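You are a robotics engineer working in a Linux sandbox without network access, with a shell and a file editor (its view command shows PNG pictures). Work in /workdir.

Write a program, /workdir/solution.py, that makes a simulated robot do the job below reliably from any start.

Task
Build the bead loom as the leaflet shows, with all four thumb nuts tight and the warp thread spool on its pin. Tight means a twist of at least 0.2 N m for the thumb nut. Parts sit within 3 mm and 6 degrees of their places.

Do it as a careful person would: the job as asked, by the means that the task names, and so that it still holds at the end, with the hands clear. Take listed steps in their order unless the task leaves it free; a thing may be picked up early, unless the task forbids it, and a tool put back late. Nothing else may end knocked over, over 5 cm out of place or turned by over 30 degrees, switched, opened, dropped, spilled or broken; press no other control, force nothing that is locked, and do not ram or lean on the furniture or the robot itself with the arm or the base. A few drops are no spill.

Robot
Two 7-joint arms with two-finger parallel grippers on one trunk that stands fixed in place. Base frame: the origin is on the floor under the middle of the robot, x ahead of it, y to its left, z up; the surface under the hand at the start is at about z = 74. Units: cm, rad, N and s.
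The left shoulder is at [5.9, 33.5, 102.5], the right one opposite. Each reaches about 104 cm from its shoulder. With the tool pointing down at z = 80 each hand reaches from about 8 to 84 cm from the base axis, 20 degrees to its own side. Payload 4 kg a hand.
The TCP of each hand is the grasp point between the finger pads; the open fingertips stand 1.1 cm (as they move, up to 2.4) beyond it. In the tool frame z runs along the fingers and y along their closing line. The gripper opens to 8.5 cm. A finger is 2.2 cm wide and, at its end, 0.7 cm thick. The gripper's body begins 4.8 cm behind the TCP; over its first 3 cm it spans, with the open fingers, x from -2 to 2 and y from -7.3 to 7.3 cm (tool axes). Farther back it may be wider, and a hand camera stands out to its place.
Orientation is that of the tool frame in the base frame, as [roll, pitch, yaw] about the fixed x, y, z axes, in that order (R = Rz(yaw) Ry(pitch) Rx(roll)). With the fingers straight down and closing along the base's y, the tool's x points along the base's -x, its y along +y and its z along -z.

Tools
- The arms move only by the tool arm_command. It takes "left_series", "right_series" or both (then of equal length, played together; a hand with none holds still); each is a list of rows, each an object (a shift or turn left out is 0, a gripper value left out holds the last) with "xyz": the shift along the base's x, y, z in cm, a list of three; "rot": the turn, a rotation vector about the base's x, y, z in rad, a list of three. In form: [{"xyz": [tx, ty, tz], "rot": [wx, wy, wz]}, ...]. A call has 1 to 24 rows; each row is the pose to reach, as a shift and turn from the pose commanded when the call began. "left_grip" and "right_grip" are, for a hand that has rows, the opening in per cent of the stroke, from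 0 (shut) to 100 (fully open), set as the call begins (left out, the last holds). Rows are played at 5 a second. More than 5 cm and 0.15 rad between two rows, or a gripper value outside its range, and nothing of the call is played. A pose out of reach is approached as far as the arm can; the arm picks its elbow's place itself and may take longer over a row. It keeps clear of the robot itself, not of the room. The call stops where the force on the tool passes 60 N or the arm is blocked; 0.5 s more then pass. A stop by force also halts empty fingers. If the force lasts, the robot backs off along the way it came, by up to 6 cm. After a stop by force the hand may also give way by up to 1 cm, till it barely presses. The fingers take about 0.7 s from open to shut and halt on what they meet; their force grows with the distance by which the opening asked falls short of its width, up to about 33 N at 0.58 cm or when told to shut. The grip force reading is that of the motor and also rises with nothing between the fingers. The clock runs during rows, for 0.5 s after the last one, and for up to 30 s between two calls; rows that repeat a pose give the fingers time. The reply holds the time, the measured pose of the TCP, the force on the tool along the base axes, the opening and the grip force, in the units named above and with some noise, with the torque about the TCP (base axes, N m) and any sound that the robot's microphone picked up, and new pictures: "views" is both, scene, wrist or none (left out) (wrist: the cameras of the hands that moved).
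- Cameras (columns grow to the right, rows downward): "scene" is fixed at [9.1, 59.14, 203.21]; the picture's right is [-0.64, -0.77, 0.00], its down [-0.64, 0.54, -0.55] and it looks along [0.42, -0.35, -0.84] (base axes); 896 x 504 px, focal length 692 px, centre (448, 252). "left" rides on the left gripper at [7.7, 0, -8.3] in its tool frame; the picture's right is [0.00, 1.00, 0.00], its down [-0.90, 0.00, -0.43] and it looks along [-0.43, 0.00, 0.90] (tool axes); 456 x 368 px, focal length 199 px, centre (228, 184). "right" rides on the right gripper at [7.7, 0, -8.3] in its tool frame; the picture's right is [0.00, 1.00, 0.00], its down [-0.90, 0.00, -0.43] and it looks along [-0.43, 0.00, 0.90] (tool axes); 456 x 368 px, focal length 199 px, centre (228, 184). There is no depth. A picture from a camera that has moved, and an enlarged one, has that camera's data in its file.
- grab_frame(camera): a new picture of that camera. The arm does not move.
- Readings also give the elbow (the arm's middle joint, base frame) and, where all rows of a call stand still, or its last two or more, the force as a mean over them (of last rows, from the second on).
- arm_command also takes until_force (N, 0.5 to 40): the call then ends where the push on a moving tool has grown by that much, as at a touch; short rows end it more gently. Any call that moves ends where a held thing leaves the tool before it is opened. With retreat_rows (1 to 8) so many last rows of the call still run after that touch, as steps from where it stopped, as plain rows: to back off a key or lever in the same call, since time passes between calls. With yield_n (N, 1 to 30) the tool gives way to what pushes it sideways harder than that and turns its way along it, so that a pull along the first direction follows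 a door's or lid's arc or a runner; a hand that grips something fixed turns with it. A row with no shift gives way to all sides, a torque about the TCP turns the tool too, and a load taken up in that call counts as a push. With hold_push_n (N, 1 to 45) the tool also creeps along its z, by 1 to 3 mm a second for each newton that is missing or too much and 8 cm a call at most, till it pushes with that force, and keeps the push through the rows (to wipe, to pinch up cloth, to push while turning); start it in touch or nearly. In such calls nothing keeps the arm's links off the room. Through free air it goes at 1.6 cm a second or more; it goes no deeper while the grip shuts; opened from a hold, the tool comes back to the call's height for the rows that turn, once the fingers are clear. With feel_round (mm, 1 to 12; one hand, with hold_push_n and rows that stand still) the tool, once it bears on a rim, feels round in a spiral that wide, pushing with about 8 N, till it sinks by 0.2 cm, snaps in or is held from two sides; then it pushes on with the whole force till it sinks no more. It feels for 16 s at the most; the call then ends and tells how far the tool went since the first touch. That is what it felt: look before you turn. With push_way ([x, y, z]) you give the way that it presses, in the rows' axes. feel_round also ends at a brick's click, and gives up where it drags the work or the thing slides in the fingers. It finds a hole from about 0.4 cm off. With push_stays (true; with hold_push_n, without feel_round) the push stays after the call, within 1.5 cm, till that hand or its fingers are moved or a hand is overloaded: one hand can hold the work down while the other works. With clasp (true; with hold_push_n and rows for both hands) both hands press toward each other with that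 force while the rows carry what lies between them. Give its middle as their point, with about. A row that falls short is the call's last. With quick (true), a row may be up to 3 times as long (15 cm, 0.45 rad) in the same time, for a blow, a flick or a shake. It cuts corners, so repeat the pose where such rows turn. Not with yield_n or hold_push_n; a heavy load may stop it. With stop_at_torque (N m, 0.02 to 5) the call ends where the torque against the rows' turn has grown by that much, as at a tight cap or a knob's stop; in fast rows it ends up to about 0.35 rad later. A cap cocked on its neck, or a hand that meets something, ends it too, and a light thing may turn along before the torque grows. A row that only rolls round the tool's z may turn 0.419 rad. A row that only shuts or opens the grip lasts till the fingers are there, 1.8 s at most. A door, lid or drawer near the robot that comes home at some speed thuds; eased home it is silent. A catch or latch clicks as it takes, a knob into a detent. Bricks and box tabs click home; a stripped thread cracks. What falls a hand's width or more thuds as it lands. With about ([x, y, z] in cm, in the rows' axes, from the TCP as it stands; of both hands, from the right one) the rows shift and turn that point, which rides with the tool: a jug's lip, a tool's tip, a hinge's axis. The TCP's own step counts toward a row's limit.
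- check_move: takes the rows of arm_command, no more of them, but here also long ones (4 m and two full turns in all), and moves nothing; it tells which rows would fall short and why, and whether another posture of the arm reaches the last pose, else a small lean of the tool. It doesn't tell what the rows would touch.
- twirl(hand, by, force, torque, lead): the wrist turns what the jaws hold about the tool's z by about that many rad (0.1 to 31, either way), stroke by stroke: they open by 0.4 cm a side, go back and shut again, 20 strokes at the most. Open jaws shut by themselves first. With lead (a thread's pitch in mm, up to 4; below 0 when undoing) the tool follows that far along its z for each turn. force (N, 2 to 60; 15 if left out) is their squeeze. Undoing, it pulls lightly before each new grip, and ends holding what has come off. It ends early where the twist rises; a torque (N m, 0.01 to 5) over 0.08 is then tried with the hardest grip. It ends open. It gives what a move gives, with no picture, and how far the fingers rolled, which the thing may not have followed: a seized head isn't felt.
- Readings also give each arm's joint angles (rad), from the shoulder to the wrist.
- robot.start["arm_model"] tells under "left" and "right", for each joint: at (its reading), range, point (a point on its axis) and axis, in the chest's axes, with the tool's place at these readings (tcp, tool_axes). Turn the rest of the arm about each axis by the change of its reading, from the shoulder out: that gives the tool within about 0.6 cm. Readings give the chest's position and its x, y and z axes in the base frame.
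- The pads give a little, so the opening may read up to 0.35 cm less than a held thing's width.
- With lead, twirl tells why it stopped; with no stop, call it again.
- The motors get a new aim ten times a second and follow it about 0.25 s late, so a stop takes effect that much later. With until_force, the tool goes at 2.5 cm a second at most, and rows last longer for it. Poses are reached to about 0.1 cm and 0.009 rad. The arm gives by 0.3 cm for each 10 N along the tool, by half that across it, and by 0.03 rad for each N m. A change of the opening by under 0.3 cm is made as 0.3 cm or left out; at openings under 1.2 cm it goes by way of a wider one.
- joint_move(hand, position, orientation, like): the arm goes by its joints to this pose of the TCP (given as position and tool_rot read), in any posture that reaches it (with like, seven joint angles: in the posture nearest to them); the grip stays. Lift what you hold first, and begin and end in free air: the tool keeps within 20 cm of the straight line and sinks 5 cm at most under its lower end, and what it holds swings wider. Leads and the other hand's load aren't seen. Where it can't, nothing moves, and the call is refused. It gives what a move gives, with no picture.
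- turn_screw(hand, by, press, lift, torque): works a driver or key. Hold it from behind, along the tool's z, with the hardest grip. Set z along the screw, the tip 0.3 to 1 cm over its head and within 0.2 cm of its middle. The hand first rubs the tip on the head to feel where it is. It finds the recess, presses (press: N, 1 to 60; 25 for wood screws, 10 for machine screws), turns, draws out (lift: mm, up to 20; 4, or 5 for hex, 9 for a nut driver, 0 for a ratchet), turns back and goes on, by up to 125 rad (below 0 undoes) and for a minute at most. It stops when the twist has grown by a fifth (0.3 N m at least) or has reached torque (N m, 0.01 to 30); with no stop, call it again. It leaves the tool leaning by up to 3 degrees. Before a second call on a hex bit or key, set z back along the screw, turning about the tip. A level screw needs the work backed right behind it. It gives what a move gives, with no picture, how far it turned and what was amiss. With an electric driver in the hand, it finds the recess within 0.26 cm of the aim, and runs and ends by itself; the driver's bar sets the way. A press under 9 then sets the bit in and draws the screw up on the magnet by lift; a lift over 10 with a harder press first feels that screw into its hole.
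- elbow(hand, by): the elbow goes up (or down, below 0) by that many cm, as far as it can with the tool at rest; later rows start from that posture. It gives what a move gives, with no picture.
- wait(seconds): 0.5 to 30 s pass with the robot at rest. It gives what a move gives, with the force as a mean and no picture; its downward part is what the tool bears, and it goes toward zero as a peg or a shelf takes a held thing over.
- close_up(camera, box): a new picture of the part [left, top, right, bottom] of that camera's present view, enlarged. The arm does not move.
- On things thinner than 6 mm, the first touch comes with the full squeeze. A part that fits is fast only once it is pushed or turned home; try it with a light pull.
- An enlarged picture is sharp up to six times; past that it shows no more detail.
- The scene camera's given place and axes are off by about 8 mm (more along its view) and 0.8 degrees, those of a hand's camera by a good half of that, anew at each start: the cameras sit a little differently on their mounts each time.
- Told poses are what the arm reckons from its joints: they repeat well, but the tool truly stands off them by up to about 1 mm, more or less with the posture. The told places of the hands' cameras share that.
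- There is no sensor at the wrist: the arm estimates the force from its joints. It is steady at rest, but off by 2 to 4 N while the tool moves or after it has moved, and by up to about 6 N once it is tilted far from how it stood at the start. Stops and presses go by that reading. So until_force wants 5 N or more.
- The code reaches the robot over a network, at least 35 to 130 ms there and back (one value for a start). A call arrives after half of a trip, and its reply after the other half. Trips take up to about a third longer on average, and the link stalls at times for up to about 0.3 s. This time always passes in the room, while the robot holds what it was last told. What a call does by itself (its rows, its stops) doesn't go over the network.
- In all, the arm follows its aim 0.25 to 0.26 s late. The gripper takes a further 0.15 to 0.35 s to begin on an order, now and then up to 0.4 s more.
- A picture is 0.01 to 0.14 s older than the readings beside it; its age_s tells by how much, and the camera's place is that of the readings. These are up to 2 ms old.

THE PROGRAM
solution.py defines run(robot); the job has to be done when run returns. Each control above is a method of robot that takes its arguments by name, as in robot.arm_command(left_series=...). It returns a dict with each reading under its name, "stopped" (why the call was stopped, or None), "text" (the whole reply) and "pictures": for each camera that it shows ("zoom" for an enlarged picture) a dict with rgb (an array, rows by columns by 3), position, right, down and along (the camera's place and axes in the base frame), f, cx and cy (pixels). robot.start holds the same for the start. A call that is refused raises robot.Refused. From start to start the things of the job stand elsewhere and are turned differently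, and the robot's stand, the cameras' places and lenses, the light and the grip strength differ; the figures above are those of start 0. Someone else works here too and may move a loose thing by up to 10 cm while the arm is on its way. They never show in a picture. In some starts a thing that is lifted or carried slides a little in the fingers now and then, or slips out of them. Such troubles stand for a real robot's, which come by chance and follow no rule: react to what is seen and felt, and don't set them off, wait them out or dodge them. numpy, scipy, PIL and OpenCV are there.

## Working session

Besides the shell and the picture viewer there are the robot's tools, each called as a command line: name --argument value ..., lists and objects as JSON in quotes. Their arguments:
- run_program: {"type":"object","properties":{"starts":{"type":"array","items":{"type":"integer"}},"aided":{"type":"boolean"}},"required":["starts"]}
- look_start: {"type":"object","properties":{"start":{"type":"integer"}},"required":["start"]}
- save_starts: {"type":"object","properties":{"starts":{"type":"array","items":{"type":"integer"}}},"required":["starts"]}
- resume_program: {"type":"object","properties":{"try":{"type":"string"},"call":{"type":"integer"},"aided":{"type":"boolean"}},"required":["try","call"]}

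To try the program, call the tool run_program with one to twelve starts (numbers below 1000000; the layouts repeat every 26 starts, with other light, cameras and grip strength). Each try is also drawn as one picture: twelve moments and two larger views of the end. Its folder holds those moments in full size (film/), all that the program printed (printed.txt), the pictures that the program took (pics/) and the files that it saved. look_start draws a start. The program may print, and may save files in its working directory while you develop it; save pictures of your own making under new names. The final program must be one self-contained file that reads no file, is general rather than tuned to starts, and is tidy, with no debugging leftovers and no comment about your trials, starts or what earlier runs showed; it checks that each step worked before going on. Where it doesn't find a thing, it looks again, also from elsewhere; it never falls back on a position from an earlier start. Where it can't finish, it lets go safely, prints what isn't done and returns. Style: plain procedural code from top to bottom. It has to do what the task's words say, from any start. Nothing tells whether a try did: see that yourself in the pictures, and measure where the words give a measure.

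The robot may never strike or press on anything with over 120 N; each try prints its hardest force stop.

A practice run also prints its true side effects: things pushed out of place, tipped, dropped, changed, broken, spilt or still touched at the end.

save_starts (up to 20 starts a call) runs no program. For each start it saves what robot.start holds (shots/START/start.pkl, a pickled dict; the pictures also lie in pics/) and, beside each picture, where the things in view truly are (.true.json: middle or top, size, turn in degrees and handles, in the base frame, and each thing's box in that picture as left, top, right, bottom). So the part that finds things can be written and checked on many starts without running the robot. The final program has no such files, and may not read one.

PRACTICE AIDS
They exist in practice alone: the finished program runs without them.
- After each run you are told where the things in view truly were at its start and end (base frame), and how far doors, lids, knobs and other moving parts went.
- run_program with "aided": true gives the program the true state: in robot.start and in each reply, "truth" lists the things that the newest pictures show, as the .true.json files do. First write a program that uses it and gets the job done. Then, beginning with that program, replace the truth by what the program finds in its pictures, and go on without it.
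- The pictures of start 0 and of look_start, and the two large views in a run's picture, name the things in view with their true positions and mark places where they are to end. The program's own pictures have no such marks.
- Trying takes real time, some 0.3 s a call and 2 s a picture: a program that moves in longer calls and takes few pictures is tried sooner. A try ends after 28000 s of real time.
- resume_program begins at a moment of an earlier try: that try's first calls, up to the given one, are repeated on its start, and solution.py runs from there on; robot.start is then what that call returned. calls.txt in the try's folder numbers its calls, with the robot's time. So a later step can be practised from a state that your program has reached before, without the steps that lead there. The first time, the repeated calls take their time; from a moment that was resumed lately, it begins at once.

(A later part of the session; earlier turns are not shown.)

run_program --starts '[2002,2003,2004,2005,2006,2007,2008,2009,2010,2011,2012,2013]'

```text
start 2002: the program ran to its end; ended at 2198 s after 717 calls; force stops 0; side effects: none; picture: runs/034_start2002/film.png
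truly, at the start (base frame, cm): loom base middle [65.6, 1.3, 77.9], turned -85.0 degrees; loom side middle [63.3, 36.5, 76.0], turned 0.0 degrees; loom top rail middle [64.3, 24.1, 74.6], turned 177.0 degrees; warp roller middle [80.4, -1.4, 75.3], turned -176.0 degrees; spring bridge middle [54.2, -42.2, 75.7], turned -25.0 degrees; loom side middle [78.6, 47.3, 76.0], turned -166.0 degrees; loom top rail middle [73.9, 31.1, 74.6], turned 173.0 degrees; warp roller middle [66.2, -30.9, 75.3], turned 15.0 degrees; spring bridge middle [46.9, -20.5, 75.7], turned 11.0 degrees; warp thread spool middle [73.8, -24.2, 76.6], turned -24.0 degrees; thumb nut middle [49.5, 8.8, 74.8], turned -166.0 degrees; thumb nut middle [81.8, 12.6, 74.8], turned -27.0 degrees; thumb nut middle [52.9, 18.9, 74.8], turned 171.0 degrees; thumb nut middle [51.7, -11.3, 74.8], turned 74.0 degrees
truly, at the end (base frame, cm): loom base middle [62.4, 1.1, 77.9], turned -89.0 degrees; loom side middle [66.9, 3.9, 77.8], turned -89.0 degrees; loom top rail middle [66.9, 4.0, 80.4], turned 91.0 degrees; warp roller middle [62.3, 16.4, 79.3], turned -89.0 degrees; spring bridge middle [62.3, 13.0, 80.3], turned -89.0 degrees; loom side middle [57.9, 3.8, 77.8], turned 91.0 degrees; loom top rail middle [57.9, 3.7, 80.4], turned 91.0 degrees; warp roller middle [62.7, -8.6, 79.3], turned 91.0 degrees; spring bridge middle [62.6, -5.3, 80.3], turned -89.0 degrees; warp thread spool middle [62.7, -14.1, 78.4], turned -25.0 degrees; thumb nut middle [66.8, 8.4, 81.8], turned -73.0 degrees; thumb nut middle [57.8, 8.2, 81.8], turned 33.0 degrees; thumb nut middle [58.0, -0.8, 81.8], turned -118.0 degrees; thumb nut middle [67.0, -0.6, 81.8], turned 158.0 degrees
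Trying again: the roller has slipped out of the fingers.
Trying again: the bridge has slipped out of the fingers.
Trying again: the bridge has slipped out of the fingers.
The loom is built.

start 2003: the program ran to its end; ended at 2037 s after 589 calls; force stops 0; side effects: none; picture: runs/034_start2003/film.png
truly, at the start (base frame, cm): loom base middle [62.8, 9.9, 77.9], turned -93.0 degrees; loom side middle [60.9, 44.8, 76.0], turned -2.0 degrees; loom top rail middle [68.3, 33.7, 74.6], turned 2.0 degrees; warp roller middle [76.0, -16.6, 75.3], turned 126.0 degrees; spring bridge middle [74.7, -37.5, 75.7], turned -67.0 degrees; loom side middle [65.0, 57.9, 76.0], turned 171.0 degrees; loom top rail middle [65.6, 38.5, 74.6], turned 1.0 degrees; warp roller middle [77.3, -1.7, 75.3], turned 156.0 degrees; spring bridge middle [60.7, -18.4, 75.7], turned -59.0 degrees; warp thread spool middle [49.4, -16.7, 76.6], turned -20.0 degrees; thumb nut middle [48.5, 24.8, 74.8], turned -58.0 degrees; thumb nut middle [76.4, 16.4, 74.8], turned -85.0 degrees; thumb nut middle [81.8, 12.0, 74.8], turned 160.0 degrees; thumb nut middle [49.3, 13.1, 74.8], turned -26.0 degrees
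truly, at the end (base frame, cm): loom base middle [62.6, 10.2, 77.9], turned -94.0 degrees; loom side middle [67.3, 12.7, 77.8], turned -94.0 degrees; loom top rail middle [67.2, 12.6, 80.4], turned -93.0 degrees; warp roller middle [63.6, 25.5, 79.3], turned 86.0 degrees; spring bridge middle [63.3, 22.2, 80.3], turned -94.0 degrees; loom side middle [58.3, 13.3, 77.8], turned 86.0 degrees; loom top rail middle [58.3, 13.2, 80.4], turned -94.0 degrees; warp roller middle [62.1, 0.5, 79.3], turned 86.0 degrees; spring bridge middle [62.2, 3.8, 80.3], turned -94.0 degrees; warp thread spool middle [61.6, -4.9, 78.4], turned -17.0 degrees; thumb nut middle [67.0, 8.2, 81.8], turned 8.0 degrees; thumb nut middle [58.5, 17.7, 81.8], turned -30.0 degrees; thumb nut middle [58.0, 8.7, 81.8], turned -156.0 degrees; thumb nut middle [67.5, 17.1, 81.8], turned 68.0 degrees
The loom is built.

start 2004: the program ran to its end; ended at 1765 s after 502 calls; force stops 0; side effects: none; picture: runs/034_start2004/film.png
truly, at the start (base frame, cm): loom base middle [66.7, 5.7, 77.9], turned -90.0 degrees; loom side middle [68.8, 40.8, 76.0], turned 4.0 degrees; loom top rail middle [69.2, 28.6, 74.6], turned 5.0 degrees; warp roller middle [78.3, -9.5, 75.3], turned 162.0 degrees; spring bridge middle [63.4, -22.4, 75.7], turned -45.0 degrees; loom side middle [67.4, 51.9, 76.0], turned -173.0 degrees; loom top rail middle [70.7, 34.3, 74.6], turned 179.0 degrees; warp roller middle [79.8, 12.3, 75.3], turned -152.0 degrees; spring bridge middle [52.2, -29.5, 75.7], turned -155.0 degrees; warp thread spool middle [69.0, -38.6, 76.6], turned 75.0 degrees; thumb nut middle [48.7, -13.3, 74.8], turned -115.0 degrees; thumb nut middle [51.1, 9.3, 74.8], turned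 115.0 degrees; thumb nut middle [49.2, 15.6, 74.8], turned -63.0 degrees; thumb nut middle [50.6, -4.1, 74.8], turned 68.0 degrees
truly, at the end (base frame, cm): loom base middle [64.5, 5.8, 77.9], turned -92.0 degrees; loom side middle [69.1, 8.3, 77.8], turned -92.0 degrees; loom top rail middle [69.1, 8.3, 80.4], turned -92.0 degrees; warp roller middle [64.3, -4.0, 79.3], turned 87.0 degrees; spring bridge middle [64.3, -0.7, 80.3], turned -92.0 degrees; loom side middle [60.1, 8.7, 77.8], turned 88.0 degrees; loom top rail middle [60.1, 8.7, 80.4], turned 88.0 degrees; warp roller middle [65.3, 21.0, 79.3], turned -93.0 degrees; spring bridge middle [65.1, 17.7, 80.3], turned -93.0 degrees; warp thread spool middle [63.9, -9.4, 78.4], turned 117.0 degrees; thumb nut middle [59.9, 4.2, 81.8], turned -20.0 degrees; thumb nut middle [69.2, 12.9, 81.8], turned -155.0 degrees; thumb nut middle [68.9, 3.9, 81.8], turned 10.0 degrees; thumb nut middle [60.2, 13.2, 81.8], turned 174.0 degrees
The loom is built.

start 2005: the program ran to its end; ended at 1510 s after 437 calls; force stops 0; side effects: none; picture: runs/034_start2005/film.png
truly, at the start (base frame, cm): loom base middle [56.2, 2.5, 77.9], turned -92.0 degrees; loom side middle [65.3, 37.9, 76.0], turned 5.0 degrees; loom top rail middle [54.6, 32.7, 74.6], turned -179.0 degrees; warp roller middle [74.7, -31.7, 75.3], turned -142.0 degrees; spring bridge middle [40.9, -24.3, 75.7], turned 151.0 degrees; loom side middle [51.0, 46.9, 76.0], turned -165.0 degrees; loom top rail middle [51.1, 26.9, 74.6], turned 2.0 degrees; warp roller middle [57.8, -37.4, 75.3], turned -175.0 degrees; spring bridge middle [42.2, -13.1, 75.7], turned 114.0 degrees; warp thread spool middle [63.3, -25.0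, 76.6], turned -179.0 degrees; thumb nut middle [69.6, 9.3, 74.8], turned 27.0 degrees; thumb nut middle [66.8, 2.1, 74.8], turned -51.0 degrees; thumb nut middle [45.8, 12.7, 74.8], turned 103.0 degrees; thumb nut middle [48.6, -19.9, 74.8], turned -148.0 degrees; loom leaflet middle [84.8, 8.5, 87.3], turned -91.0 degrees
truly, at the end (base frame, cm): loom base middle [56.1, 2.7, 77.9], turned -91.0 degrees; loom side middle [60.6, 5.4, 77.8], turned -91.0 degrees; loom top rail middle [51.7, 5.6, 80.4], turned 89.0 degrees; warp roller middle [56.5, 18.0, 79.3], turned -91.0 degrees; spring bridge middle [56.0, -3.6, 80.3], turned 89.0 degrees; loom side middle [51.7, 5.7, 77.8], turned 89.0 degrees; loom top rail middle [60.6, 5.4, 80.4], turned -91.0 degrees; warp roller middle [55.8, -7.0, 79.3], turned -92.0 degrees; spring bridge middle [56.3, 14.7, 80.3], turned 89.0 degrees; warp thread spool middle [55.7, -12.4, 78.4], turned -170.0 degrees; thumb nut middle [51.8, 10.1, 81.8], turned 134.0 degrees; thumb nut middle [51.5, 1.1, 81.8], turned 29.0 degrees; thumb nut middle [60.8, 9.9, 81.8], turned -169.0 degrees; thumb nut middle [60.5, 0.9, 81.8], turned -52.0 degrees
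The loom is built.

start 2006: the program ran to its end; ended at 1681 s after 527 calls; force stops 0; side effects: none; picture: runs/034_start2006/film.png
truly, at the start (base frame, cm): loom base middle [69.0, 9.1, 77.9], turned -94.0 degrees; loom side middle [70.3, 40.8, 76.0], turned 1.0 degrees; loom top rail middle [84.2, 9.0, 74.6], turned 90.0 degrees; warp roller middle [75.0, -20.9, 75.3], turned -110.0 degrees; spring bridge middle [58.2, -19.3, 75.7], turned -55.0 degrees; loom side middle [71.6, 55.3, 76.0], turned -34.0 degrees; loom top rail middle [75.2, 34.1, 74.6], turned -12.0 degrees; warp roller middle [73.2, -36.6, 75.3], turned 66.0 degrees; spring bridge middle [60.6, -27.1, 75.7], turned 81.0 degrees; warp thread spool middle [61.2, -36.4, 76.6], turned -110.0 degrees; thumb nut middle [55.7, 6.1, 74.8], turned -56.0 degrees; thumb nut middle [78.6, -13.4, 74.8], turned 23.0 degrees; thumb nut middle [54.6, 17.1, 74.8], turned -123.0 degrees; thumb nut middle [56.0, -6.8, 74.8], turned 28.0 degrees
truly, at the end (base frame, cm): loom base middle [66.3, 9.4, 77.9], turned -97.0 degrees; loom side middle [71.2, 11.6, 77.8], turned -97.0 degrees; loom top rail middle [62.3, 12.7, 80.4], turned 83.0 degrees; warp roller middle [68.2, 24.6, 79.3], turned 83.0 degrees; spring bridge middle [65.5, 3.0, 80.3], turned -97.0 degrees; loom side middle [62.2, 12.7, 77.8], turned -97.0 degrees; loom top rail middle [71.1, 11.6, 80.4], turned -97.0 degrees; warp roller middle [65.1, -0.2, 79.3], turned 83.0 degrees; spring bridge middle [67.8, 21.3, 80.3], turned 83.0 degrees; warp thread spool middle [64.5, -5.8, 78.4], turned -83.0 degrees; thumb nut middle [70.6, 7.1, 81.8], turned 26.0 degrees; thumb nut middle [61.6, 8.2, 81.8], turned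 114.0 degrees; thumb nut middle [71.7, 16.0, 81.8], turned -27.0 degrees; thumb nut middle [62.7, 17.1, 81.8], turned 129.0 degrees
Trying again: the roller has slipped out of the fingers.
The loom is built.

start 2007: the program ran to its end; ended at 2805 s after 1251 calls; force stops 0; side effects: none; picture: runs/034_start2007/film.png
truly, at the start (base frame, cm): loom base middle [65.5, 8.5, 77.9], turned -86.0 degrees; loom side middle [76.8, 42.6, 76.0], turned 11.0 degrees; loom top rail middle [64.1, 33.7, 74.6], turned 172.0 degrees; warp roller middle [64.4, -33.8, 75.3], turned 21.0 degrees; spring bridge middle [62.5, -16.3, 75.7], turned 79.0 degrees; loom side middle [69.2, 50.1, 76.0], turned 1.0 degrees; loom top rail middle [61.2, 55.7, 74.6], turned 8.0 degrees; warp roller middle [84.3, -27.9, 75.3], turned -169.0 degrees; spring bridge middle [78.6, -2.5, 75.7], turned -22.0 degrees; warp thread spool middle [51.3, -5.5, 76.6], turned 85.0 degrees; thumb nut middle [78.1, 8.1, 74.8], turned 21.0 degrees; thumb nut middle [58.6, -22.0, 74.8], turned -73.0 degrees; thumb nut middle [53.1, -26.8, 74.8], turned 172.0 degrees; thumb nut middle [53.8, 9.0, 74.8], turned -28.0 degrees
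truly, at the end (base frame, cm): loom base middle [65.6, 8.6, 77.9], turned -86.0 degrees; loom side middle [60.9, 11.0, 77.8], turned -86.0 degrees; loom top rail middle [69.9, 11.6, 80.4], turned 95.0 degrees; warp roller middle [66.4, -1.1, 79.3], turned 94.0 degrees; spring bridge middle [66.1, 2.2, 80.3], turned 94.0 degrees; loom side middle [69.9, 11.7, 77.8], turned -85.0 degrees; loom top rail middle [60.9, 11.0, 80.4], turned -86.0 degrees; warp roller middle [64.4, 23.8, 79.3], turned -86.0 degrees; spring bridge middle [64.6, 20.5, 80.3], turned -85.0 degrees; warp thread spool middle [51.3, -5.5, 76.6], turned 85.0 degrees; thumb nut middle [78.1, 8.1, 74.8], turned 21.0 degrees; thumb nut middle [58.6, -22.0, 74.8], turned -73.0 degrees; thumb nut middle [49.0, -17.0, 74.8], turned 170.0 degrees; thumb nut middle [70.2, 7.2, 81.8], turned 62.0 degrees
The loom isn't finished: a nut couldn't be fitted; a nut isn't fitted; a nut isn't fitted; a nut isn't fitted; a spool isn't fitted.

start 2008: the program ran to its end; ended at 2333 s after 681 calls; force stops 0; side effects: none; picture: runs/034_start2008/film.png
truly, at the start (base frame, cm): loom base middle [70.3, 7.7, 77.9], turned -89.0 degrees; loom side middle [75.5, 47.4, 76.0], turned 11.0 degrees; loom top rail middle [75.9, 31.3, 74.6], turned -173.0 degrees; warp roller middle [89.8, -7.8, 75.3], turned -174.0 degrees; spring bridge middle [82.0, -27.1, 75.7], turned 22.0 degrees; loom side middle [71.2, 57.5, 76.0], turned -15.0 degrees; loom top rail middle [68.1, 38.9, 74.6], turned 176.0 degrees; warp roller middle [71.5, -27.4, 75.3], turned 142.0 degrees; spring bridge middle [60.5, -27.3, 75.7], turned -136.0 degrees; warp thread spool middle [56.8, -17.7, 76.6], turned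 -168.0 degrees; thumb nut middle [82.7, 1.0, 74.8], turned 69.0 degrees; thumb nut middle [59.8, 23.0, 74.8], turned 154.0 degrees; thumb nut middle [75.5, -16.8, 74.8], turned -110.0 degrees; thumb nut middle [55.8, 7.3, 74.8], turned 131.0 degrees
truly, at the end (base frame, cm): loom base middle [65.6, 7.9, 77.9], turned -94.0 degrees; loom side middle [70.4, 10.4, 77.8], turned -93.0 degrees; loom top rail middle [70.4, 10.4, 80.4], turned 86.0 degrees; warp roller middle [65.3, -1.8, 79.3], turned -94.0 degrees; spring bridge middle [65.4, 1.5, 80.3], turned 86.0 degrees; loom side middle [61.4, 10.9, 77.8], turned -94.0 degrees; loom top rail middle [61.4, 10.9, 80.4], turned 87.0 degrees; warp roller middle [66.8, 23.1, 79.3], turned 86.0 degrees; spring bridge middle [66.6, 19.8, 80.3], turned -94.0 degrees; warp thread spool middle [64.7, -7.3, 78.4], turned -156.0 degrees; thumb nut middle [61.0, 6.4, 81.8], turned -172.0 degrees; thumb nut middle [70.6, 14.8, 81.8], turned -137.0 degrees; thumb nut middle [61.6, 15.4, 81.8], turned -13.0 degrees; thumb nut middle [70.0, 5.9, 81.8], turned -176.0 degrees
The loom is built.

start 2009: the program ran to its end; ended at 2632 s after 777 calls; force stops 0; side effects: none; picture: runs/034_start2009/film.png
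truly, at the start (base frame, cm): loom base middle [66.2, 2.3, 77.9], turned 96.0 degrees; loom side middle [62.8, 34.7, 76.0], turned -1.0 degrees; loom top rail middle [65.2, 23.5, 74.6], turned 0.0 degrees; warp roller middle [75.0, -26.9, 75.3], turned -81.0 degrees; spring bridge middle [53.0, -29.3, 75.7], turned -119.0 degrees; loom side middle [61.7, 48.9, 76.0], turned -33.0 degrees; loom top rail middle [63.6, 29.3, 74.6], turned -1.0 degrees; warp roller middle [83.5, -32.7, 75.3], turned 90.0 degrees; spring bridge middle [49.9, -11.3, 75.7], turned -124.0 degrees; warp thread spool middle [63.1, -43.7, 76.6], turned 121.0 degrees; thumb nut middle [80.5, 3.3, 74.8], turned 176.0 degrees; thumb nut middle [52.3, -0.2, 74.8], turned 64.0 degrees; thumb nut middle [54.6, 13.6, 74.8], turned -166.0 degrees; thumb nut middle [49.6, 18.7, 74.8], turned 141.0 degrees
truly, at the end (base frame, cm): loom base middle [64.2, 2.1, 77.9], turned 98.0 degrees; loom side middle [69.1, 0.0, 77.8], turned -82.0 degrees; loom top rail middle [69.1, 0.0, 80.4], turned -82.0 degrees; warp roller middle [66.5, -13.0, 79.3], turned -82.0 degrees; spring bridge middle [63.5, 8.5, 80.3], turned -83.0 degrees; loom side middle [60.1, -1.3, 77.8], turned -82.0 degrees; loom top rail middle [60.1, -1.3, 80.4], turned -82.0 degrees; warp roller middle [63.2, 11.7, 79.3], turned 98.0 degrees; spring bridge middle [66.0, -9.7, 80.3], turned -82.0 degrees; warp thread spool middle [62.1, 17.2, 78.4], turned 31.0 degrees; thumb nut middle [59.5, 3.3, 81.8], turned -107.0 degrees; thumb nut middle [69.6, -4.4, 81.8], turned 146.0 degrees; thumb nut middle [68.4, 4.5, 81.8], turned -80.0 degrees; thumb nut middle [60.7, -5.7, 81.8], turned -147.0 degrees
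Trying again: the fingers didn't get hold of the nut.
Trying again: the spool has slipped out of the fingers.
The loom is built.

start 2010: the program ran to its end; ended at 1975 s after 562 calls; force stops 0; side effects: none; picture: runs/034_start2010/film.png
truly, at the start (base frame, cm): loom base middle [72.6, -1.7, 77.9], turned -78.0 degrees; loom side middle [64.8, 49.8, 76.0], turned 1.0 degrees; loom top rail middle [62.8, 21.3, 74.6], turned -2.0 degrees; warp roller middle [68.9, -29.6, 75.3], turned -97.0 degrees; spring bridge middle [58.0, -44.6, 75.7], turned 54.0 degrees; loom side middle [71.3, 41.8, 76.0], turned 6.0 degrees; loom top rail middle [62.6, 27.9, 74.6], turned 2.0 degrees; warp roller middle [90.0, -37.1, 75.3], turned 114.0 degrees; spring bridge middle [52.4, -36.6, 75.7], turned 71.0 degrees; warp thread spool middle [51.7, -26.4, 76.6], turned -82.0 degrees; thumb nut middle [50.7, 35.4, 74.8], turned -91.0 degrees; thumb nut middle [70.9, 34.5, 74.8], turned 150.0 degrees; thumb nut middle [57.6, 0.5, 74.8], turned -164.0 degrees; thumb nut middle [58.1, 5.4, 74.8], turned -159.0 degrees
truly, at the end (base frame, cm): loom base middle [64.3, -2.3, 77.9], turned -88.0 degrees; loom side middle [59.8, 0.4, 77.8], turned -88.0 degrees; loom top rail middle [68.8, 0.6, 80.4], turned -88.0 degrees; warp roller middle [64.9, -12.0, 79.3], turned -88.0 degrees; spring bridge middle [64.2, 9.7, 80.3], turned 92.0 degrees; loom side middle [68.8, 0.6, 77.8], turned -88.0 degrees; loom top rail middle [59.8, 0.4, 80.4], turned -88.0 degrees; warp roller middle [64.0, 13.0, 79.3], turned 92.0 degrees; spring bridge middle [64.7, -8.7, 80.3], turned 92.0 degrees; warp thread spool middle [64.8, -17.5, 78.4], turned -75.0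 degrees; thumb nut middle [59.9, -4.2, 81.8], turned -50.0 degrees; thumb nut middle [59.6, 4.8, 81.8], turned -158.0 degrees; thumb nut middle [68.9, -3.9, 81.8], turned -88.0 degrees; thumb nut middle [68.6, 5.0, 81.8], turned -72.0 degrees
The loom is built.

start 2011: the program ran to its end; ended at 1555 s after 455 calls; force stops 0; side effects: none; picture: runs/034_start2011/film.png
truly, at the start (base frame, cm): loom base middle [53.8, 3.1, 77.9], turned -90.0 degrees; loom side middle [50.7, 45.1, 76.0], turned 2.0 degrees; loom top rail middle [52.8, 27.2, 74.6], turned -6.0 degrees; warp roller middle [70.8, -35.6, 75.3], turned 80.0 degrees; spring bridge middle [44.2, -39.1, 75.7], turned -84.0 degrees; loom side middle [47.1, 56.7, 76.0], turned -166.0 degrees; loom top rail middle [55.6, 38.2, 74.6], turned -5.0 degrees; warp roller middle [65.1, -19.3, 75.3], turned 167.0 degrees; spring bridge middle [45.2, -21.4, 75.7], turned 131.0 degrees; warp thread spool middle [42.2, -7.7, 76.6], turned 102.0 degrees; thumb nut middle [43.5, 16.1, 74.8], turned 170.0 degrees; thumb nut middle [36.0, 3.4, 74.8], turned -55.0 degrees; thumb nut middle [65.3, 15.7, 74.8], turned -26.0 degrees; thumb nut middle [42.3, -2.2, 74.8], turned 104.0 degrees
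truly, at the end (base frame, cm): loom base middle [53.7, 3.4, 77.9], turned -89.0 degrees; loom side middle [58.2, 6.2, 77.8], turned -89.0 degrees; loom top rail middle [58.2, 6.2, 80.4], turned -89.0 degrees; warp roller middle [53.7, -6.3, 79.3], turned 90.0 degrees; spring bridge middle [53.7, -3.0, 80.3], turned -89.0 degrees; loom side middle [49.2, 6.1, 77.8], turned 90.0 degrees; loom top rail middle [49.2, 6.1, 80.4], turned -90.0 degrees; warp roller middle [53.6, 18.6, 79.3], turned 91.0 degrees; spring bridge middle [53.6, 15.3, 80.3], turned 91.0 degrees; warp thread spool middle [53.9, -11.8, 78.4], turned 102.0 degrees; thumb nut middle [49.1, 10.6, 81.8], turned -126.0 degrees; thumb nut middle [49.2, 1.6, 81.8], turned 24.0 degrees; thumb nut middle [58.1, 10.7, 81.8], turned 50.0 degrees; thumb nut middle [58.2, 1.7, 81.8], turned -179.0 degrees
Trying again: there is no room to take the nut.
The loom is built.

start 2012: the program ran to its end; ended at 1791 s after 521 calls; force stops 0; side effects: none; picture: runs/034_start2012/film.png
truly, at the start (base frame, cm): loom base middle [68.4, 7.3, 77.9], turned -86.0 degrees; loom side middle [73.8, 43.8, 76.0], turned 1.0 degrees; loom top rail middle [67.4, 29.7, 74.6], turned -2.0 degrees; warp roller middle [73.0, -35.5, 75.3], turned -105.0 degrees; spring bridge middle [73.8, -19.7, 75.7], turned 95.0 degrees; loom side middle [70.2, 52.4, 76.0], turned -169.0 degrees; loom top rail middle [75.9, 35.5, 74.6], turned 3.0 degrees; warp roller middle [82.3, -17.7, 75.3], turned -1.0 degrees; spring bridge middle [61.1, -30.2, 75.7], turned 179.0 degrees; warp thread spool middle [83.4, 5.7, 76.6], turned -135.0 degrees; thumb nut middle [55.5, -7.8, 74.8], turned -17.0 degrees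; thumb nut middle [82.7, 17.1, 74.8], turned -4.0 degrees; thumb nut middle [56.1, -0.6, 74.8], turned 156.0 degrees; thumb nut middle [59.8, -17.7, 74.8], turned 90.0 degrees
truly, at the end (base frame, cm): loom base middle [65.8, 7.9, 77.9], turned -91.0 degrees; loom side middle [70.4, 10.6, 77.8], turned -91.0 degrees; loom top rail middle [70.4, 10.6, 80.4], turned -91.0 degrees; warp roller middle [65.6, -1.7, 79.3], turned -91.0 degrees; spring bridge middle [65.8, 1.5, 80.3], turned 89.0 degrees; loom side middle [61.4, 10.8, 77.8], turned 89.0 degrees; loom top rail middle [61.4, 10.8, 80.4], turned -91.0 degrees; warp roller middle [66.0, 23.2, 79.3], turned 89.0 degrees; spring bridge middle [66.2, 19.9, 80.3], turned 89.0 degrees; warp thread spool middle [65.5, -7.3, 78.4], turned -69.0 degrees; thumb nut middle [70.4, 15.1, 81.8], turned 88.0 degrees; thumb nut middle [61.4, 15.2, 81.8], turned 78.0 degrees; thumb nut middle [70.3, 6.1, 81.8], turned -124.0 degrees; thumb nut middle [61.3, 6.2, 81.8], turned -164.0 degrees
The loom is built.

start 2013: the program ran to its end; ended at 2291 s after 646 calls; force stops 0; side effects: none; picture: runs/034_start2013/film.png
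truly, at the start (base frame, cm): loom base middle [59.1, -2.8, 77.9], turned -88.0 degrees; loom side middle [55.8, 31.7, 76.0], turned 0.0 degrees; loom top rail middle [57.4, 18.4, 74.6], turned -1.0 degrees; warp roller middle [54.1, -28.6, 75.3], turned 97.0 degrees; spring bridge middle [52.4, -38.1, 75.7], turned -59.0 degrees; loom side middle [58.4, 44.3, 76.0], turned 147.0 degrees; loom top rail middle [63.8, 26.7, 74.6], turned -179.0 degrees; warp roller middle [69.6, -30.0, 75.3], turned 53.0 degrees; spring bridge middle [70.5, -43.9, 75.7], turned -136.0 degrees; warp thread spool middle [53.7, -45.6, 76.6], turned -26.0 degrees; thumb nut middle [45.3, 12.0, 74.8], turned 24.0 degrees; thumb nut middle [73.3, -21.1, 74.8], turned -163.0 degrees; thumb nut middle [74.3, -11.6, 74.8], turned -42.0 degrees; thumb nut middle [47.5, -14.2, 74.8], turned 147.0 degrees
truly, at the end (base frame, cm): loom base middle [58.9, -2.5, 77.9], turned -88.0 degrees; loom side middle [63.4, 0.5, 77.8], turned -88.0 degrees; loom top rail middle [54.4, 0.2, 80.4], turned -88.0 degrees; warp roller middle [59.3, -12.2, 79.3], turned 92.0 degrees; spring bridge middle [59.2, -8.9, 80.3], turned -88.0 degrees; loom side middle [54.3, 0.2, 77.8], turned 92.0 degrees; loom top rail middle [63.4, 0.5, 80.4], turned 92.0 degrees; warp roller middle [58.4, 12.8, 79.3], turned 92.0 degrees; spring bridge middle [58.5, 9.5, 80.3], turned -88.0 degrees; warp thread spool middle [59.5, -17.7, 78.4], turned 10.0 degrees; thumb nut middle [63.1, 4.9, 81.8], turned 109.0 degrees; thumb nut middle [54.5, -4.4, 81.8], turned -55.0 degrees; thumb nut middle [54.2, 4.6, 81.8], turned 69.0 degrees; thumb nut middle [63.5, -4.1, 81.8], turned -118.0 degrees
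The loom is built.
```

```bash
cd /workdir; wc -l runs/034_start2007/calls.txt; awk 'NR>=330 && NR<=470' runs/034_start2007/calls.txt | cut -c1-200
```

```text
1251 runs/034_start2007/calls.txt
330 858.1 s arm_command
331 859.0 s arm_command
332 862.6 s arm_command
333 863.4 s arm_command
334 868.9 s arm_command
335 869.7 s arm_command
336 870.5 s arm_command
337 872.6 s arm_command
338 878.0 s arm_command
339 879.2 s arm_command
340 880.0 s arm_command
341 882.9 s arm_command
342 883.7 s arm_command
343 886.6 s arm_command
344 887.4 s arm_command
345 890.2 s arm_command
346 891.0 s arm_command
347 894.5 s arm_command
348 900.1 s arm_command
349 902.3 s arm_command
350 903.1 s arm_command
351 905.4 s arm_command
352 906.2 s arm_command
353 909.0 s arm_command
354 910.0 s arm_command
355 912.8 s arm_command
356 913.6 s arm_command
357 915.9 s arm_command
358 916.7 s arm_command
359 922.8 s arm_command
360 924.4 s arm_command
361 927.6 s arm_command
362 928.4 s arm_command
363 929.9 s arm_command
364 930.7 s arm_command
365 933.4 s arm_command
366 934.2 s arm_command
367 937.4 s arm_command
368 938.3 s arm_command
369 943.5 s arm_command
370 944.3 s arm_command
371 946.2 s arm_command
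372 947.0 s arm_command
373 950.2 s arm_command
374 951.0 s arm_command
375 952.7 s arm_command
376 953.5 s arm_command
377 956.7 s arm_command
378 957.5 s arm_command
379 960.8 s arm_command
380 961.6 s arm_command
381 967.7 s arm_command
382 968.5 s arm_command
383 971.7 s arm_command
384 977.2 s arm_command
385 978.7 s arm_command
386 979.5 s arm_command
387 982.4 s arm_command
388 983.2 s arm_command
389 986.1 s arm_command
390 986.9 s arm_command
391 990.5 s arm_command
392 991.4 s arm_command
393 994.2 s arm_command
394 998.4 s arm_command
395 999.2 s arm_command
396 1002.9 s arm_command
397 1003.6 s arm_command
398 1009.1 s arm_command
399 1010.0 s arm_command
400 1010.8 s arm_command
401 1013.1 s arm_command
402 1018.5 s arm_command
403 1020.1 s arm_command
404 1021.0 s arm_command
405 1023.2 s arm_command
406 1024.0 s arm_command
407 1026.9 s arm_command
408 1027.7 s arm_command
409 1030.6 s arm_command
410 1031.4 s arm_command
411 1033.7 s arm_command
412 1034.5 s arm_command
413 1041.6 s arm_command
414 1042.4 s arm_command
415 1045.6 s arm_command
416 1046.4 s arm_command
417 1047.9 s arm_command
418 1048.7 s arm_command
419 1051.4 s arm_command
420 1052.2 s arm_command
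421 1055.4 s arm_command
422 1056.2 s arm_command
423 1061.5 s arm_command
424 1062.3 s arm_command
425 1064.2 s arm_command
426 1065.0 s arm_command
427 1068.2 s arm_command
428 1069.0 s arm_command
429 1071.3 s arm_command
430 1072.8 s arm_command
431 1075.7 s arm_command
432 1076.5 s arm_command
433 1079.7 s arm_command
434 1080.6 s arm_command
435 1085.9 s arm_command
436 1086.7 s arm_command
437 1089.2 s arm_command
438 1094.6 s arm_command
439 1096.0 s arm_command
440 1096.8 s arm_command
441 1099.8 s arm_command
442 1100.6 s arm_command
443 1103.4 s arm_command
444 1104.2 s arm_command
445 1107.1 s arm_command
446 1107.9 s arm_command
447 1109.8 s arm_command
448 1114.0 s arm_command
449 1114.8 s arm_command
450 1118.3 s arm_command
451 1119.1 s arm_command
452 1124.6 s arm_command
453 1125.4 s arm_command
454 1126.2 s arm_command
455 1128.2 s arm_command
456 1133.6 s arm_command
457 1135.2 s arm_command
458 1136.0 s arm_command
459 1138.3 s arm_command
460 1139.1 s arm_command
461 1142.0 s arm_command
462 1142.8 s arm_command
463 1145.7 s arm_command
464 1146.5 s arm_command
465 1148.7 s arm_command
466 1149.5 s arm_command
467 1154.9 s arm_command
468 1155.8 s arm_command
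469 1159.0 s arm_command
470 1159.8 s arm_command
```

View /workdir/runs/034_start2007/film.png

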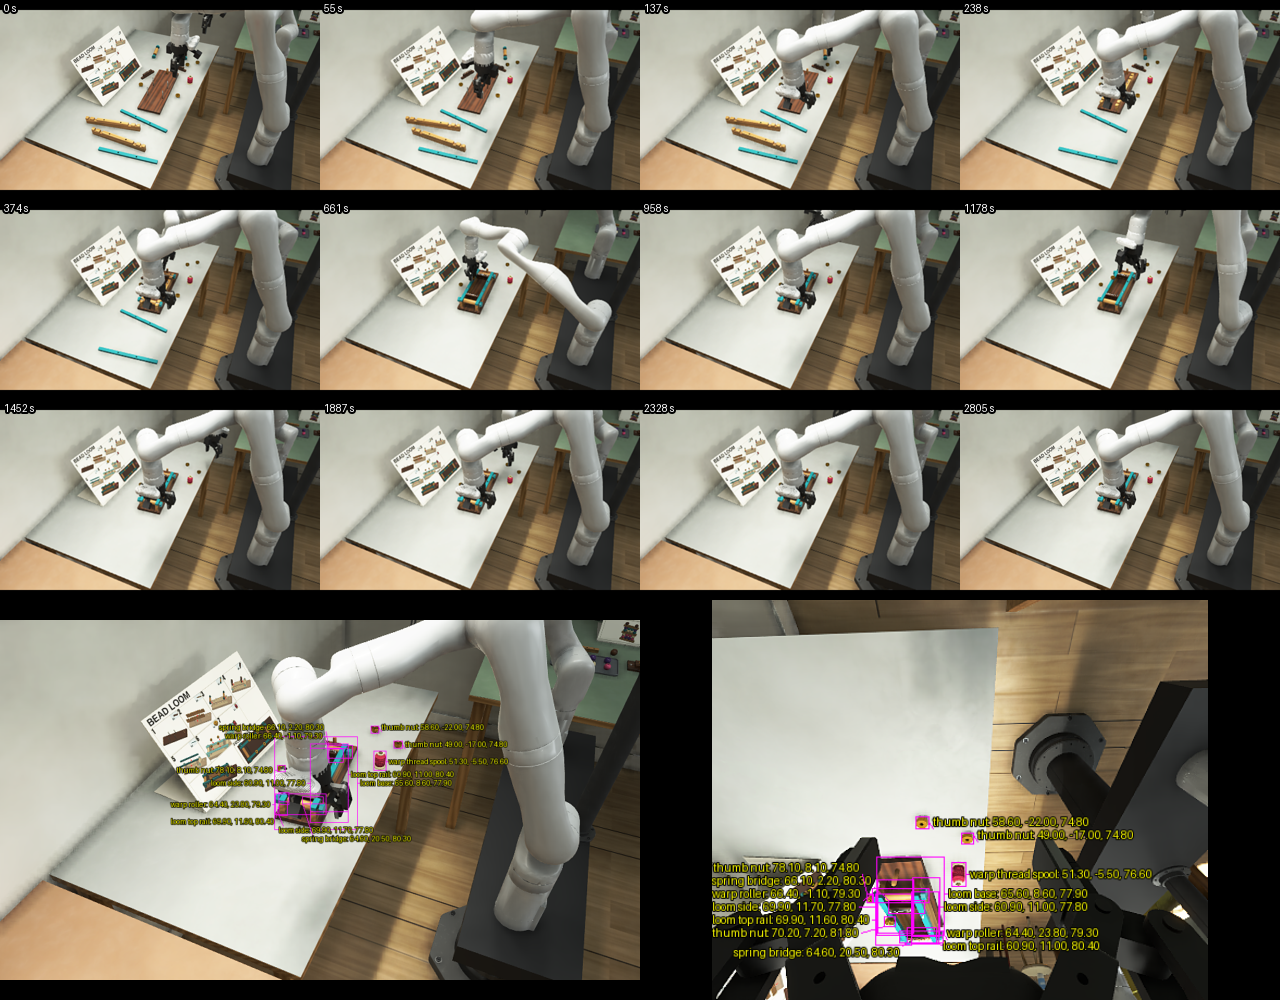

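```bash
cd /workdir && cat src/e_plan.py
```

```text
# ---------------------------------------------------------------- choosing grasps

# For each part: its width in the jaws, and how high in its own frame the fingertips may end.
GRIPS = {"side": (1.6, (1.6, 2.5)), "rail": (1.6, (0.2,)), "roller": (2.4, (-0.95,)), "bridge": (1.4, (1.4,)),
         "nut": (2.55, (0.45,)), "spool": (3.15, (1.8,)), "stud": (0.6, (3.0,))}

# For each part that can be set upright again: its width along x, and where the jaws can take it so.
PIVOTS = {"side": (4.5, ((-12.25, 0, 4.05), (12.25, 0, 4.05))), "bridge": (7.0, ((0, 0, 2.4),)),
          "nut": (2.55, ((0, 0, 1.08),)), "spool": (3.15, ((0, 0, 2.5),))}
TAKE_MARGINS = (0.3, 0.55, 0.9)  # between each finger and the part
PUT_MARGINS = (0.3, 0.5)


def make_grasp(width, point, tilt, lean=0.0, cost=0.0, across=False):
    """A grasp in a part's frame. The fingertips end at the height of the point; the jaws close along y, or across."""
    tool = make_pose(turn=(lean, 0, 0)) @ tilted((0, 0, 0), 0, tilt)
    tool = make_pose(turn=across * np.pi / 2 * UP) @ tool
    pads = np.array(point) + (np.cos(tilt) + 0.75 * abs(np.sin(tilt))) * UP
    return {"tool": shifted(tool, pads - (tip_reach(width) - 1) * tool[:3, 2]), "width": width, "least": width - 0.3,
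            "cost": cost + 3 * abs(tilt) + 12 * abs(lean), "square": lean == 0 and not across, "lie": 0,
            "margin": np.inf}


def upright_grasps(kind):
    """The ways to take an upright part. Those that aren't square only serve to fetch it from afar."""
    width, heights = GRIPS[kind]
    tilts = (0, 0.15, 0.3, 0.45, 0.6, 0.75)
    shifts = (0, 3, -3) if kind in ("side", "rail") else (0,)
    grasps = [make_grasp(width, (x, 0, z), tilt, cost=0.5 * abs(x) + 2 * (z - heights[0]))
              for x in shifts for z in heights for tilt in tilts]
    if kind in ("side", "rail", "bridge"):
        grasps += [make_grasp(width, (x, 0, heights[0] + 1.25 * abs(lean)), tilt, lean, 0.3 * abs(x))
                   for x in ((0,) if kind == "bridge" else (0, -6, -11)) for tilt in (0, 0.3, 0.6)
                   for lean in (0.15, -0.15, 0.3, -0.3, 0.42, -0.42)]
        grasps += [dict(make_grasp(width, (x, 0, heights[0]), tilt, cost=0.5 * abs(x)), square=False)
                   for x in (-7, -11) for tilt in tilts if kind != "bridge"]
    if kind == "roller":
        grasps += [make_grasp(7.0, (0, 0, z), tilt, cost=3, across=True)
                   for tilt, z in ((0.3, 0.3), (0.5, 0.15), (0.7, 0.05), (0.9, -0.1))]
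    if kind == "nut":
        grasps = [dict(grasp, square=index == 0) for index, grasp in enumerate(grasps)]
    return grasps


def pivot_grasps(kind, lie):
    """The ways to take a part that has fallen over, with the jaws closing along the line about which it has to turn.

    The "lie" of each is the angle at which it can set the part down: near enough to upright (to lying, if it is upside
    down) for it to settle there, or else the one that it has.
    """
    width, points = PIVOTS[kind]
    goal = 0 if lie < 2 else LIES[kind][-2]
    grasps = []
    for point, side, swing in product(points, (-1, 1), np.arange(-0.6, 0.8, 0.1)):
        if kind not in ROUND and side * swing < -0.01:  # its teeth can only be reached from their open side
            continue
        options = []
        for depth in (0.9, 0.6, 0.35, 0.1):
            tool = make_pose(point, (-lie, 0, 0)) @ tilted((0, 0, 0), side * np.pi / 2, swing)
            tool = tool @ make_pose((0, 0, depth - tip_reach(width)))
            clear = [angle for angle in (goal, goal + 0.1, goal + 0.2, goal + 0.28, lie)
                     if -0.65 < swing - side * (lie - angle) < 1.0
                     and lowest([hand_at(resting(kind, angle) @ tool, width)]) > 0.14]
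            if lie in clear:
                cost = 2 * abs(swing) + 3 * (0.9 - depth) + (12 if clear[0] == lie else 6 * (clear[0] - goal))
                options.append({"tool": tool, "width": width, "least": width - 0.3, "cost": cost, "square": False,
                                "lie": clear[0], "margin": 0.35 if kind == "side" else np.inf})
        grasps += sorted(options, key=lambda grasp: grasp["cost"])[:1]
    return grasps


def tipping_grasps():
    """The ways to take a rail that stands on its flank, and to set it down past its balance."""
    frames = [make_pose(turn=(-np.pi / 2, 0, 0)) @ make_pose((0, -0.6, -0.8), heading * UP) for heading in (0, np.pi)]
    return [dict(grasp, tool=frame @ grasp["tool"], square=False, lie=0.85, margin=0.3)
            for frame in frames for grasp in (make_grasp(1.2, (0, 0, 1.1), tilt) for tilt in (0, 0.3, 0.6))]


@lru_cache(maxsize=None)
def plucking_grasps(kind, lie):
    """The ways to take a part across its length at any angle, and to set it down at the same one."""
    grasps = []
    for heading in np.arange(0, turn_period(kind, lie) - 0.01, np.pi / 6 if kind in ROUND else np.pi):
        frame = make_pose(turn=(-lie, 0, 0)) @ make_pose(turn=heading * UP)
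        corners = apply(inverse(frame), SHAPES[kind]["corners"])
        low, high = corners.min(0), corners.max(0)
        size, middle = high - low, (low + high) / 2
        shifts = (0, 3, -3, 7, -7) if size[0] > 20 else (0, 2, -2) if size[0] > 10 else (0, 0.5, -0.5)
        for x, depth, tilt, lean in product(shifts, (0.8, 0.55), (0, 0.3, -0.3, 0.6), (0, 0.25, -0.25, 0.5, -0.5)):
            point = (middle[0] + x, middle[1], high[2] - depth * size[2] + 1.25 * abs(lean))
            grasp = make_grasp(size[1] + 0.5 * abs(lean), point, tilt, lean, 12 + 4 * abs(x) / size[0] ** 0.5 - depth)
            grasps.append(dict(grasp, tool=frame @ grasp["tool"], least=0.9, square=False, lie=lie))
    return grasps


@lru_cache(maxsize=None)
def grasps_of(kind, lie=0):
    if lie == 0:
        return upright_grasps(kind)
    if lie not in LIES[kind]:
        return []
    return pivot_grasps(kind, lie) if kind in PIVOTS else tipping_grasps()


def alike(kind, pose, lie=0):
    """The poses in which the part looks the same as in this one."""
    return [pose @ make_pose(turn=turn * UP) for turn in np.arange(0, 6.28, turn_period(kind, lie))]


def overhead(kind, pose, grasp):
    """The tool's pose at the height of travel, straight over where it holds the part."""
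    tool = pose @ grasp["tool"]
    return shifted(tool, max(CARRY - lowest([make_thing(kind, pose), hand_at(tool, grasp["width"])]), 0) * UP)


def reach_cost(hand, kind, pose, grasp):
    tool = pose @ grasp["tool"]
    if norm(wrist_of(hand, tool)) > REACH:
        return np.inf
    return max(strain(hand, tool), strain(hand, overhead(kind, pose, grasp)))


def free_opening(pose, grasp, obstacles, margins):
    """The widest opening, by these margins, with which the hand can come straight down to the grasp; or None."""
    tool, widest = pose @ grasp["tool"], None
    obstacles = sorted(obstacles, key=lambda thing: norm(centre_of(thing) - tool[:3, 3]))
    for opening in [min(grasp["width"] + 2 * min(margin, grasp["margin"]), STROKE) for margin in margins]:
        hands = [hand_at(shifted(tool, height * UP), opening) for height in (0, 2, 4.5, 8)]
        if lowest(hands[:1]) < 0.1 or any(gap(hand, thing, room) < room for hand in hands for thing in obstacles
                                          for room in [1.2 if thing["kind"] == "leaflet" else 0.12]):
            break
        widest = opening
    return widest


def reachable_ends(hand, kind, pose, grasp, lie=0):
    """The alike poses at which the hand reaches this grasp, each with its cost, the easiest first."""
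    ends = [(reach_cost(hand, kind, same, grasp), same) for same in alike(kind, pose, lie)]
    return sorted([end for end in ends if end[0] < np.inf], key=lambda end: end[0])


def free_end(ends, grasp, obstacles, margins):
    """The first of these ends that leaves room for the hand: its pose and the opening; or None."""
    for _, pose in ends:
        opening = free_opening(pose, grasp, obstacles, margins)
        if opening:
            return {"pose": pose, "opening": opening}
    return None


def grasp_cost(hand, grasp):
    """Grasps that have gone wrong before come later."""
    return grasp["cost"] + 0.5 * world["failures"].count((hand, id(grasp))) ** 2


def plan_direct(parts, seat):
    """The easiest way to take one of these parts and set it in its seat with the same grasp, or None."""
    kind, options = parts[0]["kind"], []
    for hand in HANDS:
        for grasp in [grasp for grasp in grasps_of(kind) if grasp["square"]]:
            puts = reachable_ends(hand, kind, seat, grasp)
            for part in [part for part in parts if puts and part["lie"] == 0]:
                takes = reachable_ends(hand, kind, part["pose"], grasp)
                if takes:
                    distance = norm(centre_of(part) - seat[:3, 3])
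                    cost = grasp_cost(hand, grasp) + takes[0][0] + puts[0][0] + 0.02 * distance
                    options.append((cost, hand, part, grasp, takes, puts))
    for _, hand, part, grasp, takes, puts in sorted(options, key=lambda option: option[0]):
        obstacles = without(all_things(), part)
        take = free_end(takes, grasp, obstacles, TAKE_MARGINS)
        put = take and free_end(puts, grasp, obstacles, PUT_MARGINS)
        if put:
            return {"hand": hand, "part": part, "grasp": grasp, "take": take, "put": put}
    return None


def ways_to_take(parts, things):
    """The ways in which a hand can take one of these parts, the easiest first."""
    options = []
    for part in parts:
        kind, lie = part["kind"], part["lie"]
        grasps = grasps_of(kind, lie) + (plucking_grasps(kind, lie) if lie or is_stray(part) else [])
        for hand, grasp in product(HANDS, grasps):
            takes = reachable_ends(hand, kind, part["pose"], grasp, lie)
            if takes:
                options.append((grasp_cost(hand, grasp) + takes[0][0], hand, part, grasp, takes))
    for _, hand, part, grasp, takes in sorted(options, key=lambda option: option[0]):
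        take = free_end(takes, grasp, without(things, part), TAKE_MARGINS)
        if take:
            yield {"hand": hand, "part": part, "grasp": grasp, "take": take}


def free_ground(obstacles):
    """For each cell of the table's map, how far it is to the nearest obstacle or to the table's edge."""
    free = world["top"].astype(np.uint8)
    for thing in obstacles:
        rows, columns = cell_of(apply(thing["pose"], thing["shape"]["corners"]))
        cv2.fillConvexPoly(free, cv2.convexHull(np.c_[columns, rows].astype(np.int32)), 0)
    return cv2.distanceTransform(free, cv2.DIST_L2, 3) * CELL


def free_spot(hand, kind, pose, grasp, lie, obstacles, onward=()):
    """Where the hand can set the part on the table at this angle, near this pose; or None.

    onward lists hands with grasps, one of which has to reach the part there.
    """
    room, rest = free_ground(obstacles), resting(kind, lie)
    spots = GRID[::8, ::8][room[::8, ::8] > 4]
    found = []
    for spot in spots[np.argsort(norm(spots - pose[:2, 3]))]:
        for turn in np.arange(-3.2, 3, 0.4):
            there = make_pose((*spot, 0), (yaw_of(pose) + turn) * UP) @ rest
            if room[cell_of(apply(there, SHAPES[kind]["edges"][::7, :3]))].min() < 2.5:
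                continue
            cost = 0.15 * norm(spot - pose[:2, 3]) + 0.5 * abs(turn) + reach_cost(hand, kind, there, grasp)
            if onward and cost < np.inf:
                sames = alike(kind, there, lie)
                cost += min(strain(other, shifted(same @ way["tool"], CARRY * UP), REACH - 1) + way["cost"]
                            for other, way in onward for same in sames[::len(sames) // 6 + 1])
            if cost < np.inf:
                found.append((cost, there))
        if len(found) > 250:
            break
    put = free_end(sorted(found, key=lambda end: end[0]), grasp, obstacles, PUT_MARGINS)
    return put and dict(put, lie=lie)


def next_grasps(part, seat):
    """The hands and grasps for a part's next move: to its seat or, if it has fallen over, upright."""
    kind, lie = part["kind"], part["lie"]
    ways = sorted(product(HANDS, grasps_of(kind, lie)), key=lambda way: way[1]["cost"])
    if lie:
        return [(hand, grasp) for hand, grasp in ways if grasp["lie"] != lie][:4]
    return [(hand, grasp) for hand, grasp in ways
            if seat is not None and grasp["square"] and reachable_ends(hand, kind, seat, grasp)][:8]


def plan_relay(parts, seat=None, keep_out=()):
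    """A way to move one of these parts to a free spot on the table, setting it upright if need be; or None."""
    tried = []
    for plan in ways_to_take(parts, all_things()):
        hand, part, grasp = plan["hand"], plan["part"], plan["grasp"]
        if (hand, id(grasp)) not in tried and len(tried) < 12:
            tried.append((hand, id(grasp)))
            onward = next_grasps(part, seat) if grasp["lie"] == part["lie"] else ()
            obstacles = without(all_things(), part) + list(keep_out)
            plan["put"] = free_spot(hand, part["kind"], plan["take"]["pose"], grasp, grasp["lie"], obstacles, onward)
            if plan["put"]:
                return plan
    return None


def plan_touch(kind, place, grasps, margin):
    """The easiest way to this place in the loom's frame: a hand, a grasp, and the place as it is turned for them."""
    base = world["base"]["pose"]
    options = [(cost + grasp["cost"], hand, grasp, pose) for hand, grasp in product(HANDS, grasps)
               for cost, pose in reachable_ends(hand, kind, base @ place, grasp)]
    for _, hand, grasp, pose in sorted(options, key=lambda option: option[0]):
        if free_opening(pose, grasp, world["loose"] + world["fixtures"], (margin,)):
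            return hand, grasp, inverse(base) @ pose
    raise Trouble(f"no hand can get at the {kind}")


def plan_slide(part):
    """A way to draw a part along with the shut fingers on its top, at best to where it can be taken; or None."""
    obstacles, corners = without(all_things(), part), apply(part["pose"], part["shape"]["corners"])
    top, yaw = np.r_[centre_of(part)[:2], corners[:, 2].max()], yaw_of(part["pose"])

    def moved(shift):
        return dict(part, pose=shifted(part["pose"], shift))

    room, options = min(clearance([moved(0.4 * UP)], obstacles), 0.3) - 0.1, []
    for length, angle in product((1.2, 2.5, 5, 9, 15, 22), yaw + np.arange(12) * np.pi / 6):
        shift = length * np.array([np.cos(angle), np.sin(angle), 0])
        way = [moved(share * shift + 0.4 * UP) for share in np.linspace(0.1, 1.1, 8)]
        if clearance(way, obstacles) > room and world["top"][cell_of(corners + 1.5 * shift)].all():
            freed = sum(any(ways_to_take([moved(share * shift)], obstacles)) for share in (0.4, 0.7, 1))
            options.append((-freed, abs(length - 4) if freed else -length, shift))
    for _, _, shift in sorted(options, key=lambda option: option[:2]):
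        for tilt, lean, heading, hand in product((0, 0.3, 0.6), (0, 0.3, -0.3), yaw + np.arange(12) * np.pi / 6, HANDS):
            grasp = make_grasp(0, (0, 0, 0), tilt, lean)
            way = [make_pose(top + share * shift, heading * UP) for share in np.linspace(0, 1, 6)]
            tools = [shifted(pose @ grasp["tool"], height * UP) for pose in way for height in (0, CARRY)]
            if (all(strain(hand, tool) < 3 for tool in tools)
                    and all(free_opening(pose, grasp, obstacles, (0.2,)) for pose in way)):
                return {"hand": hand, "part": part, "tool": tools[0], "shift": shift}
    return None
```

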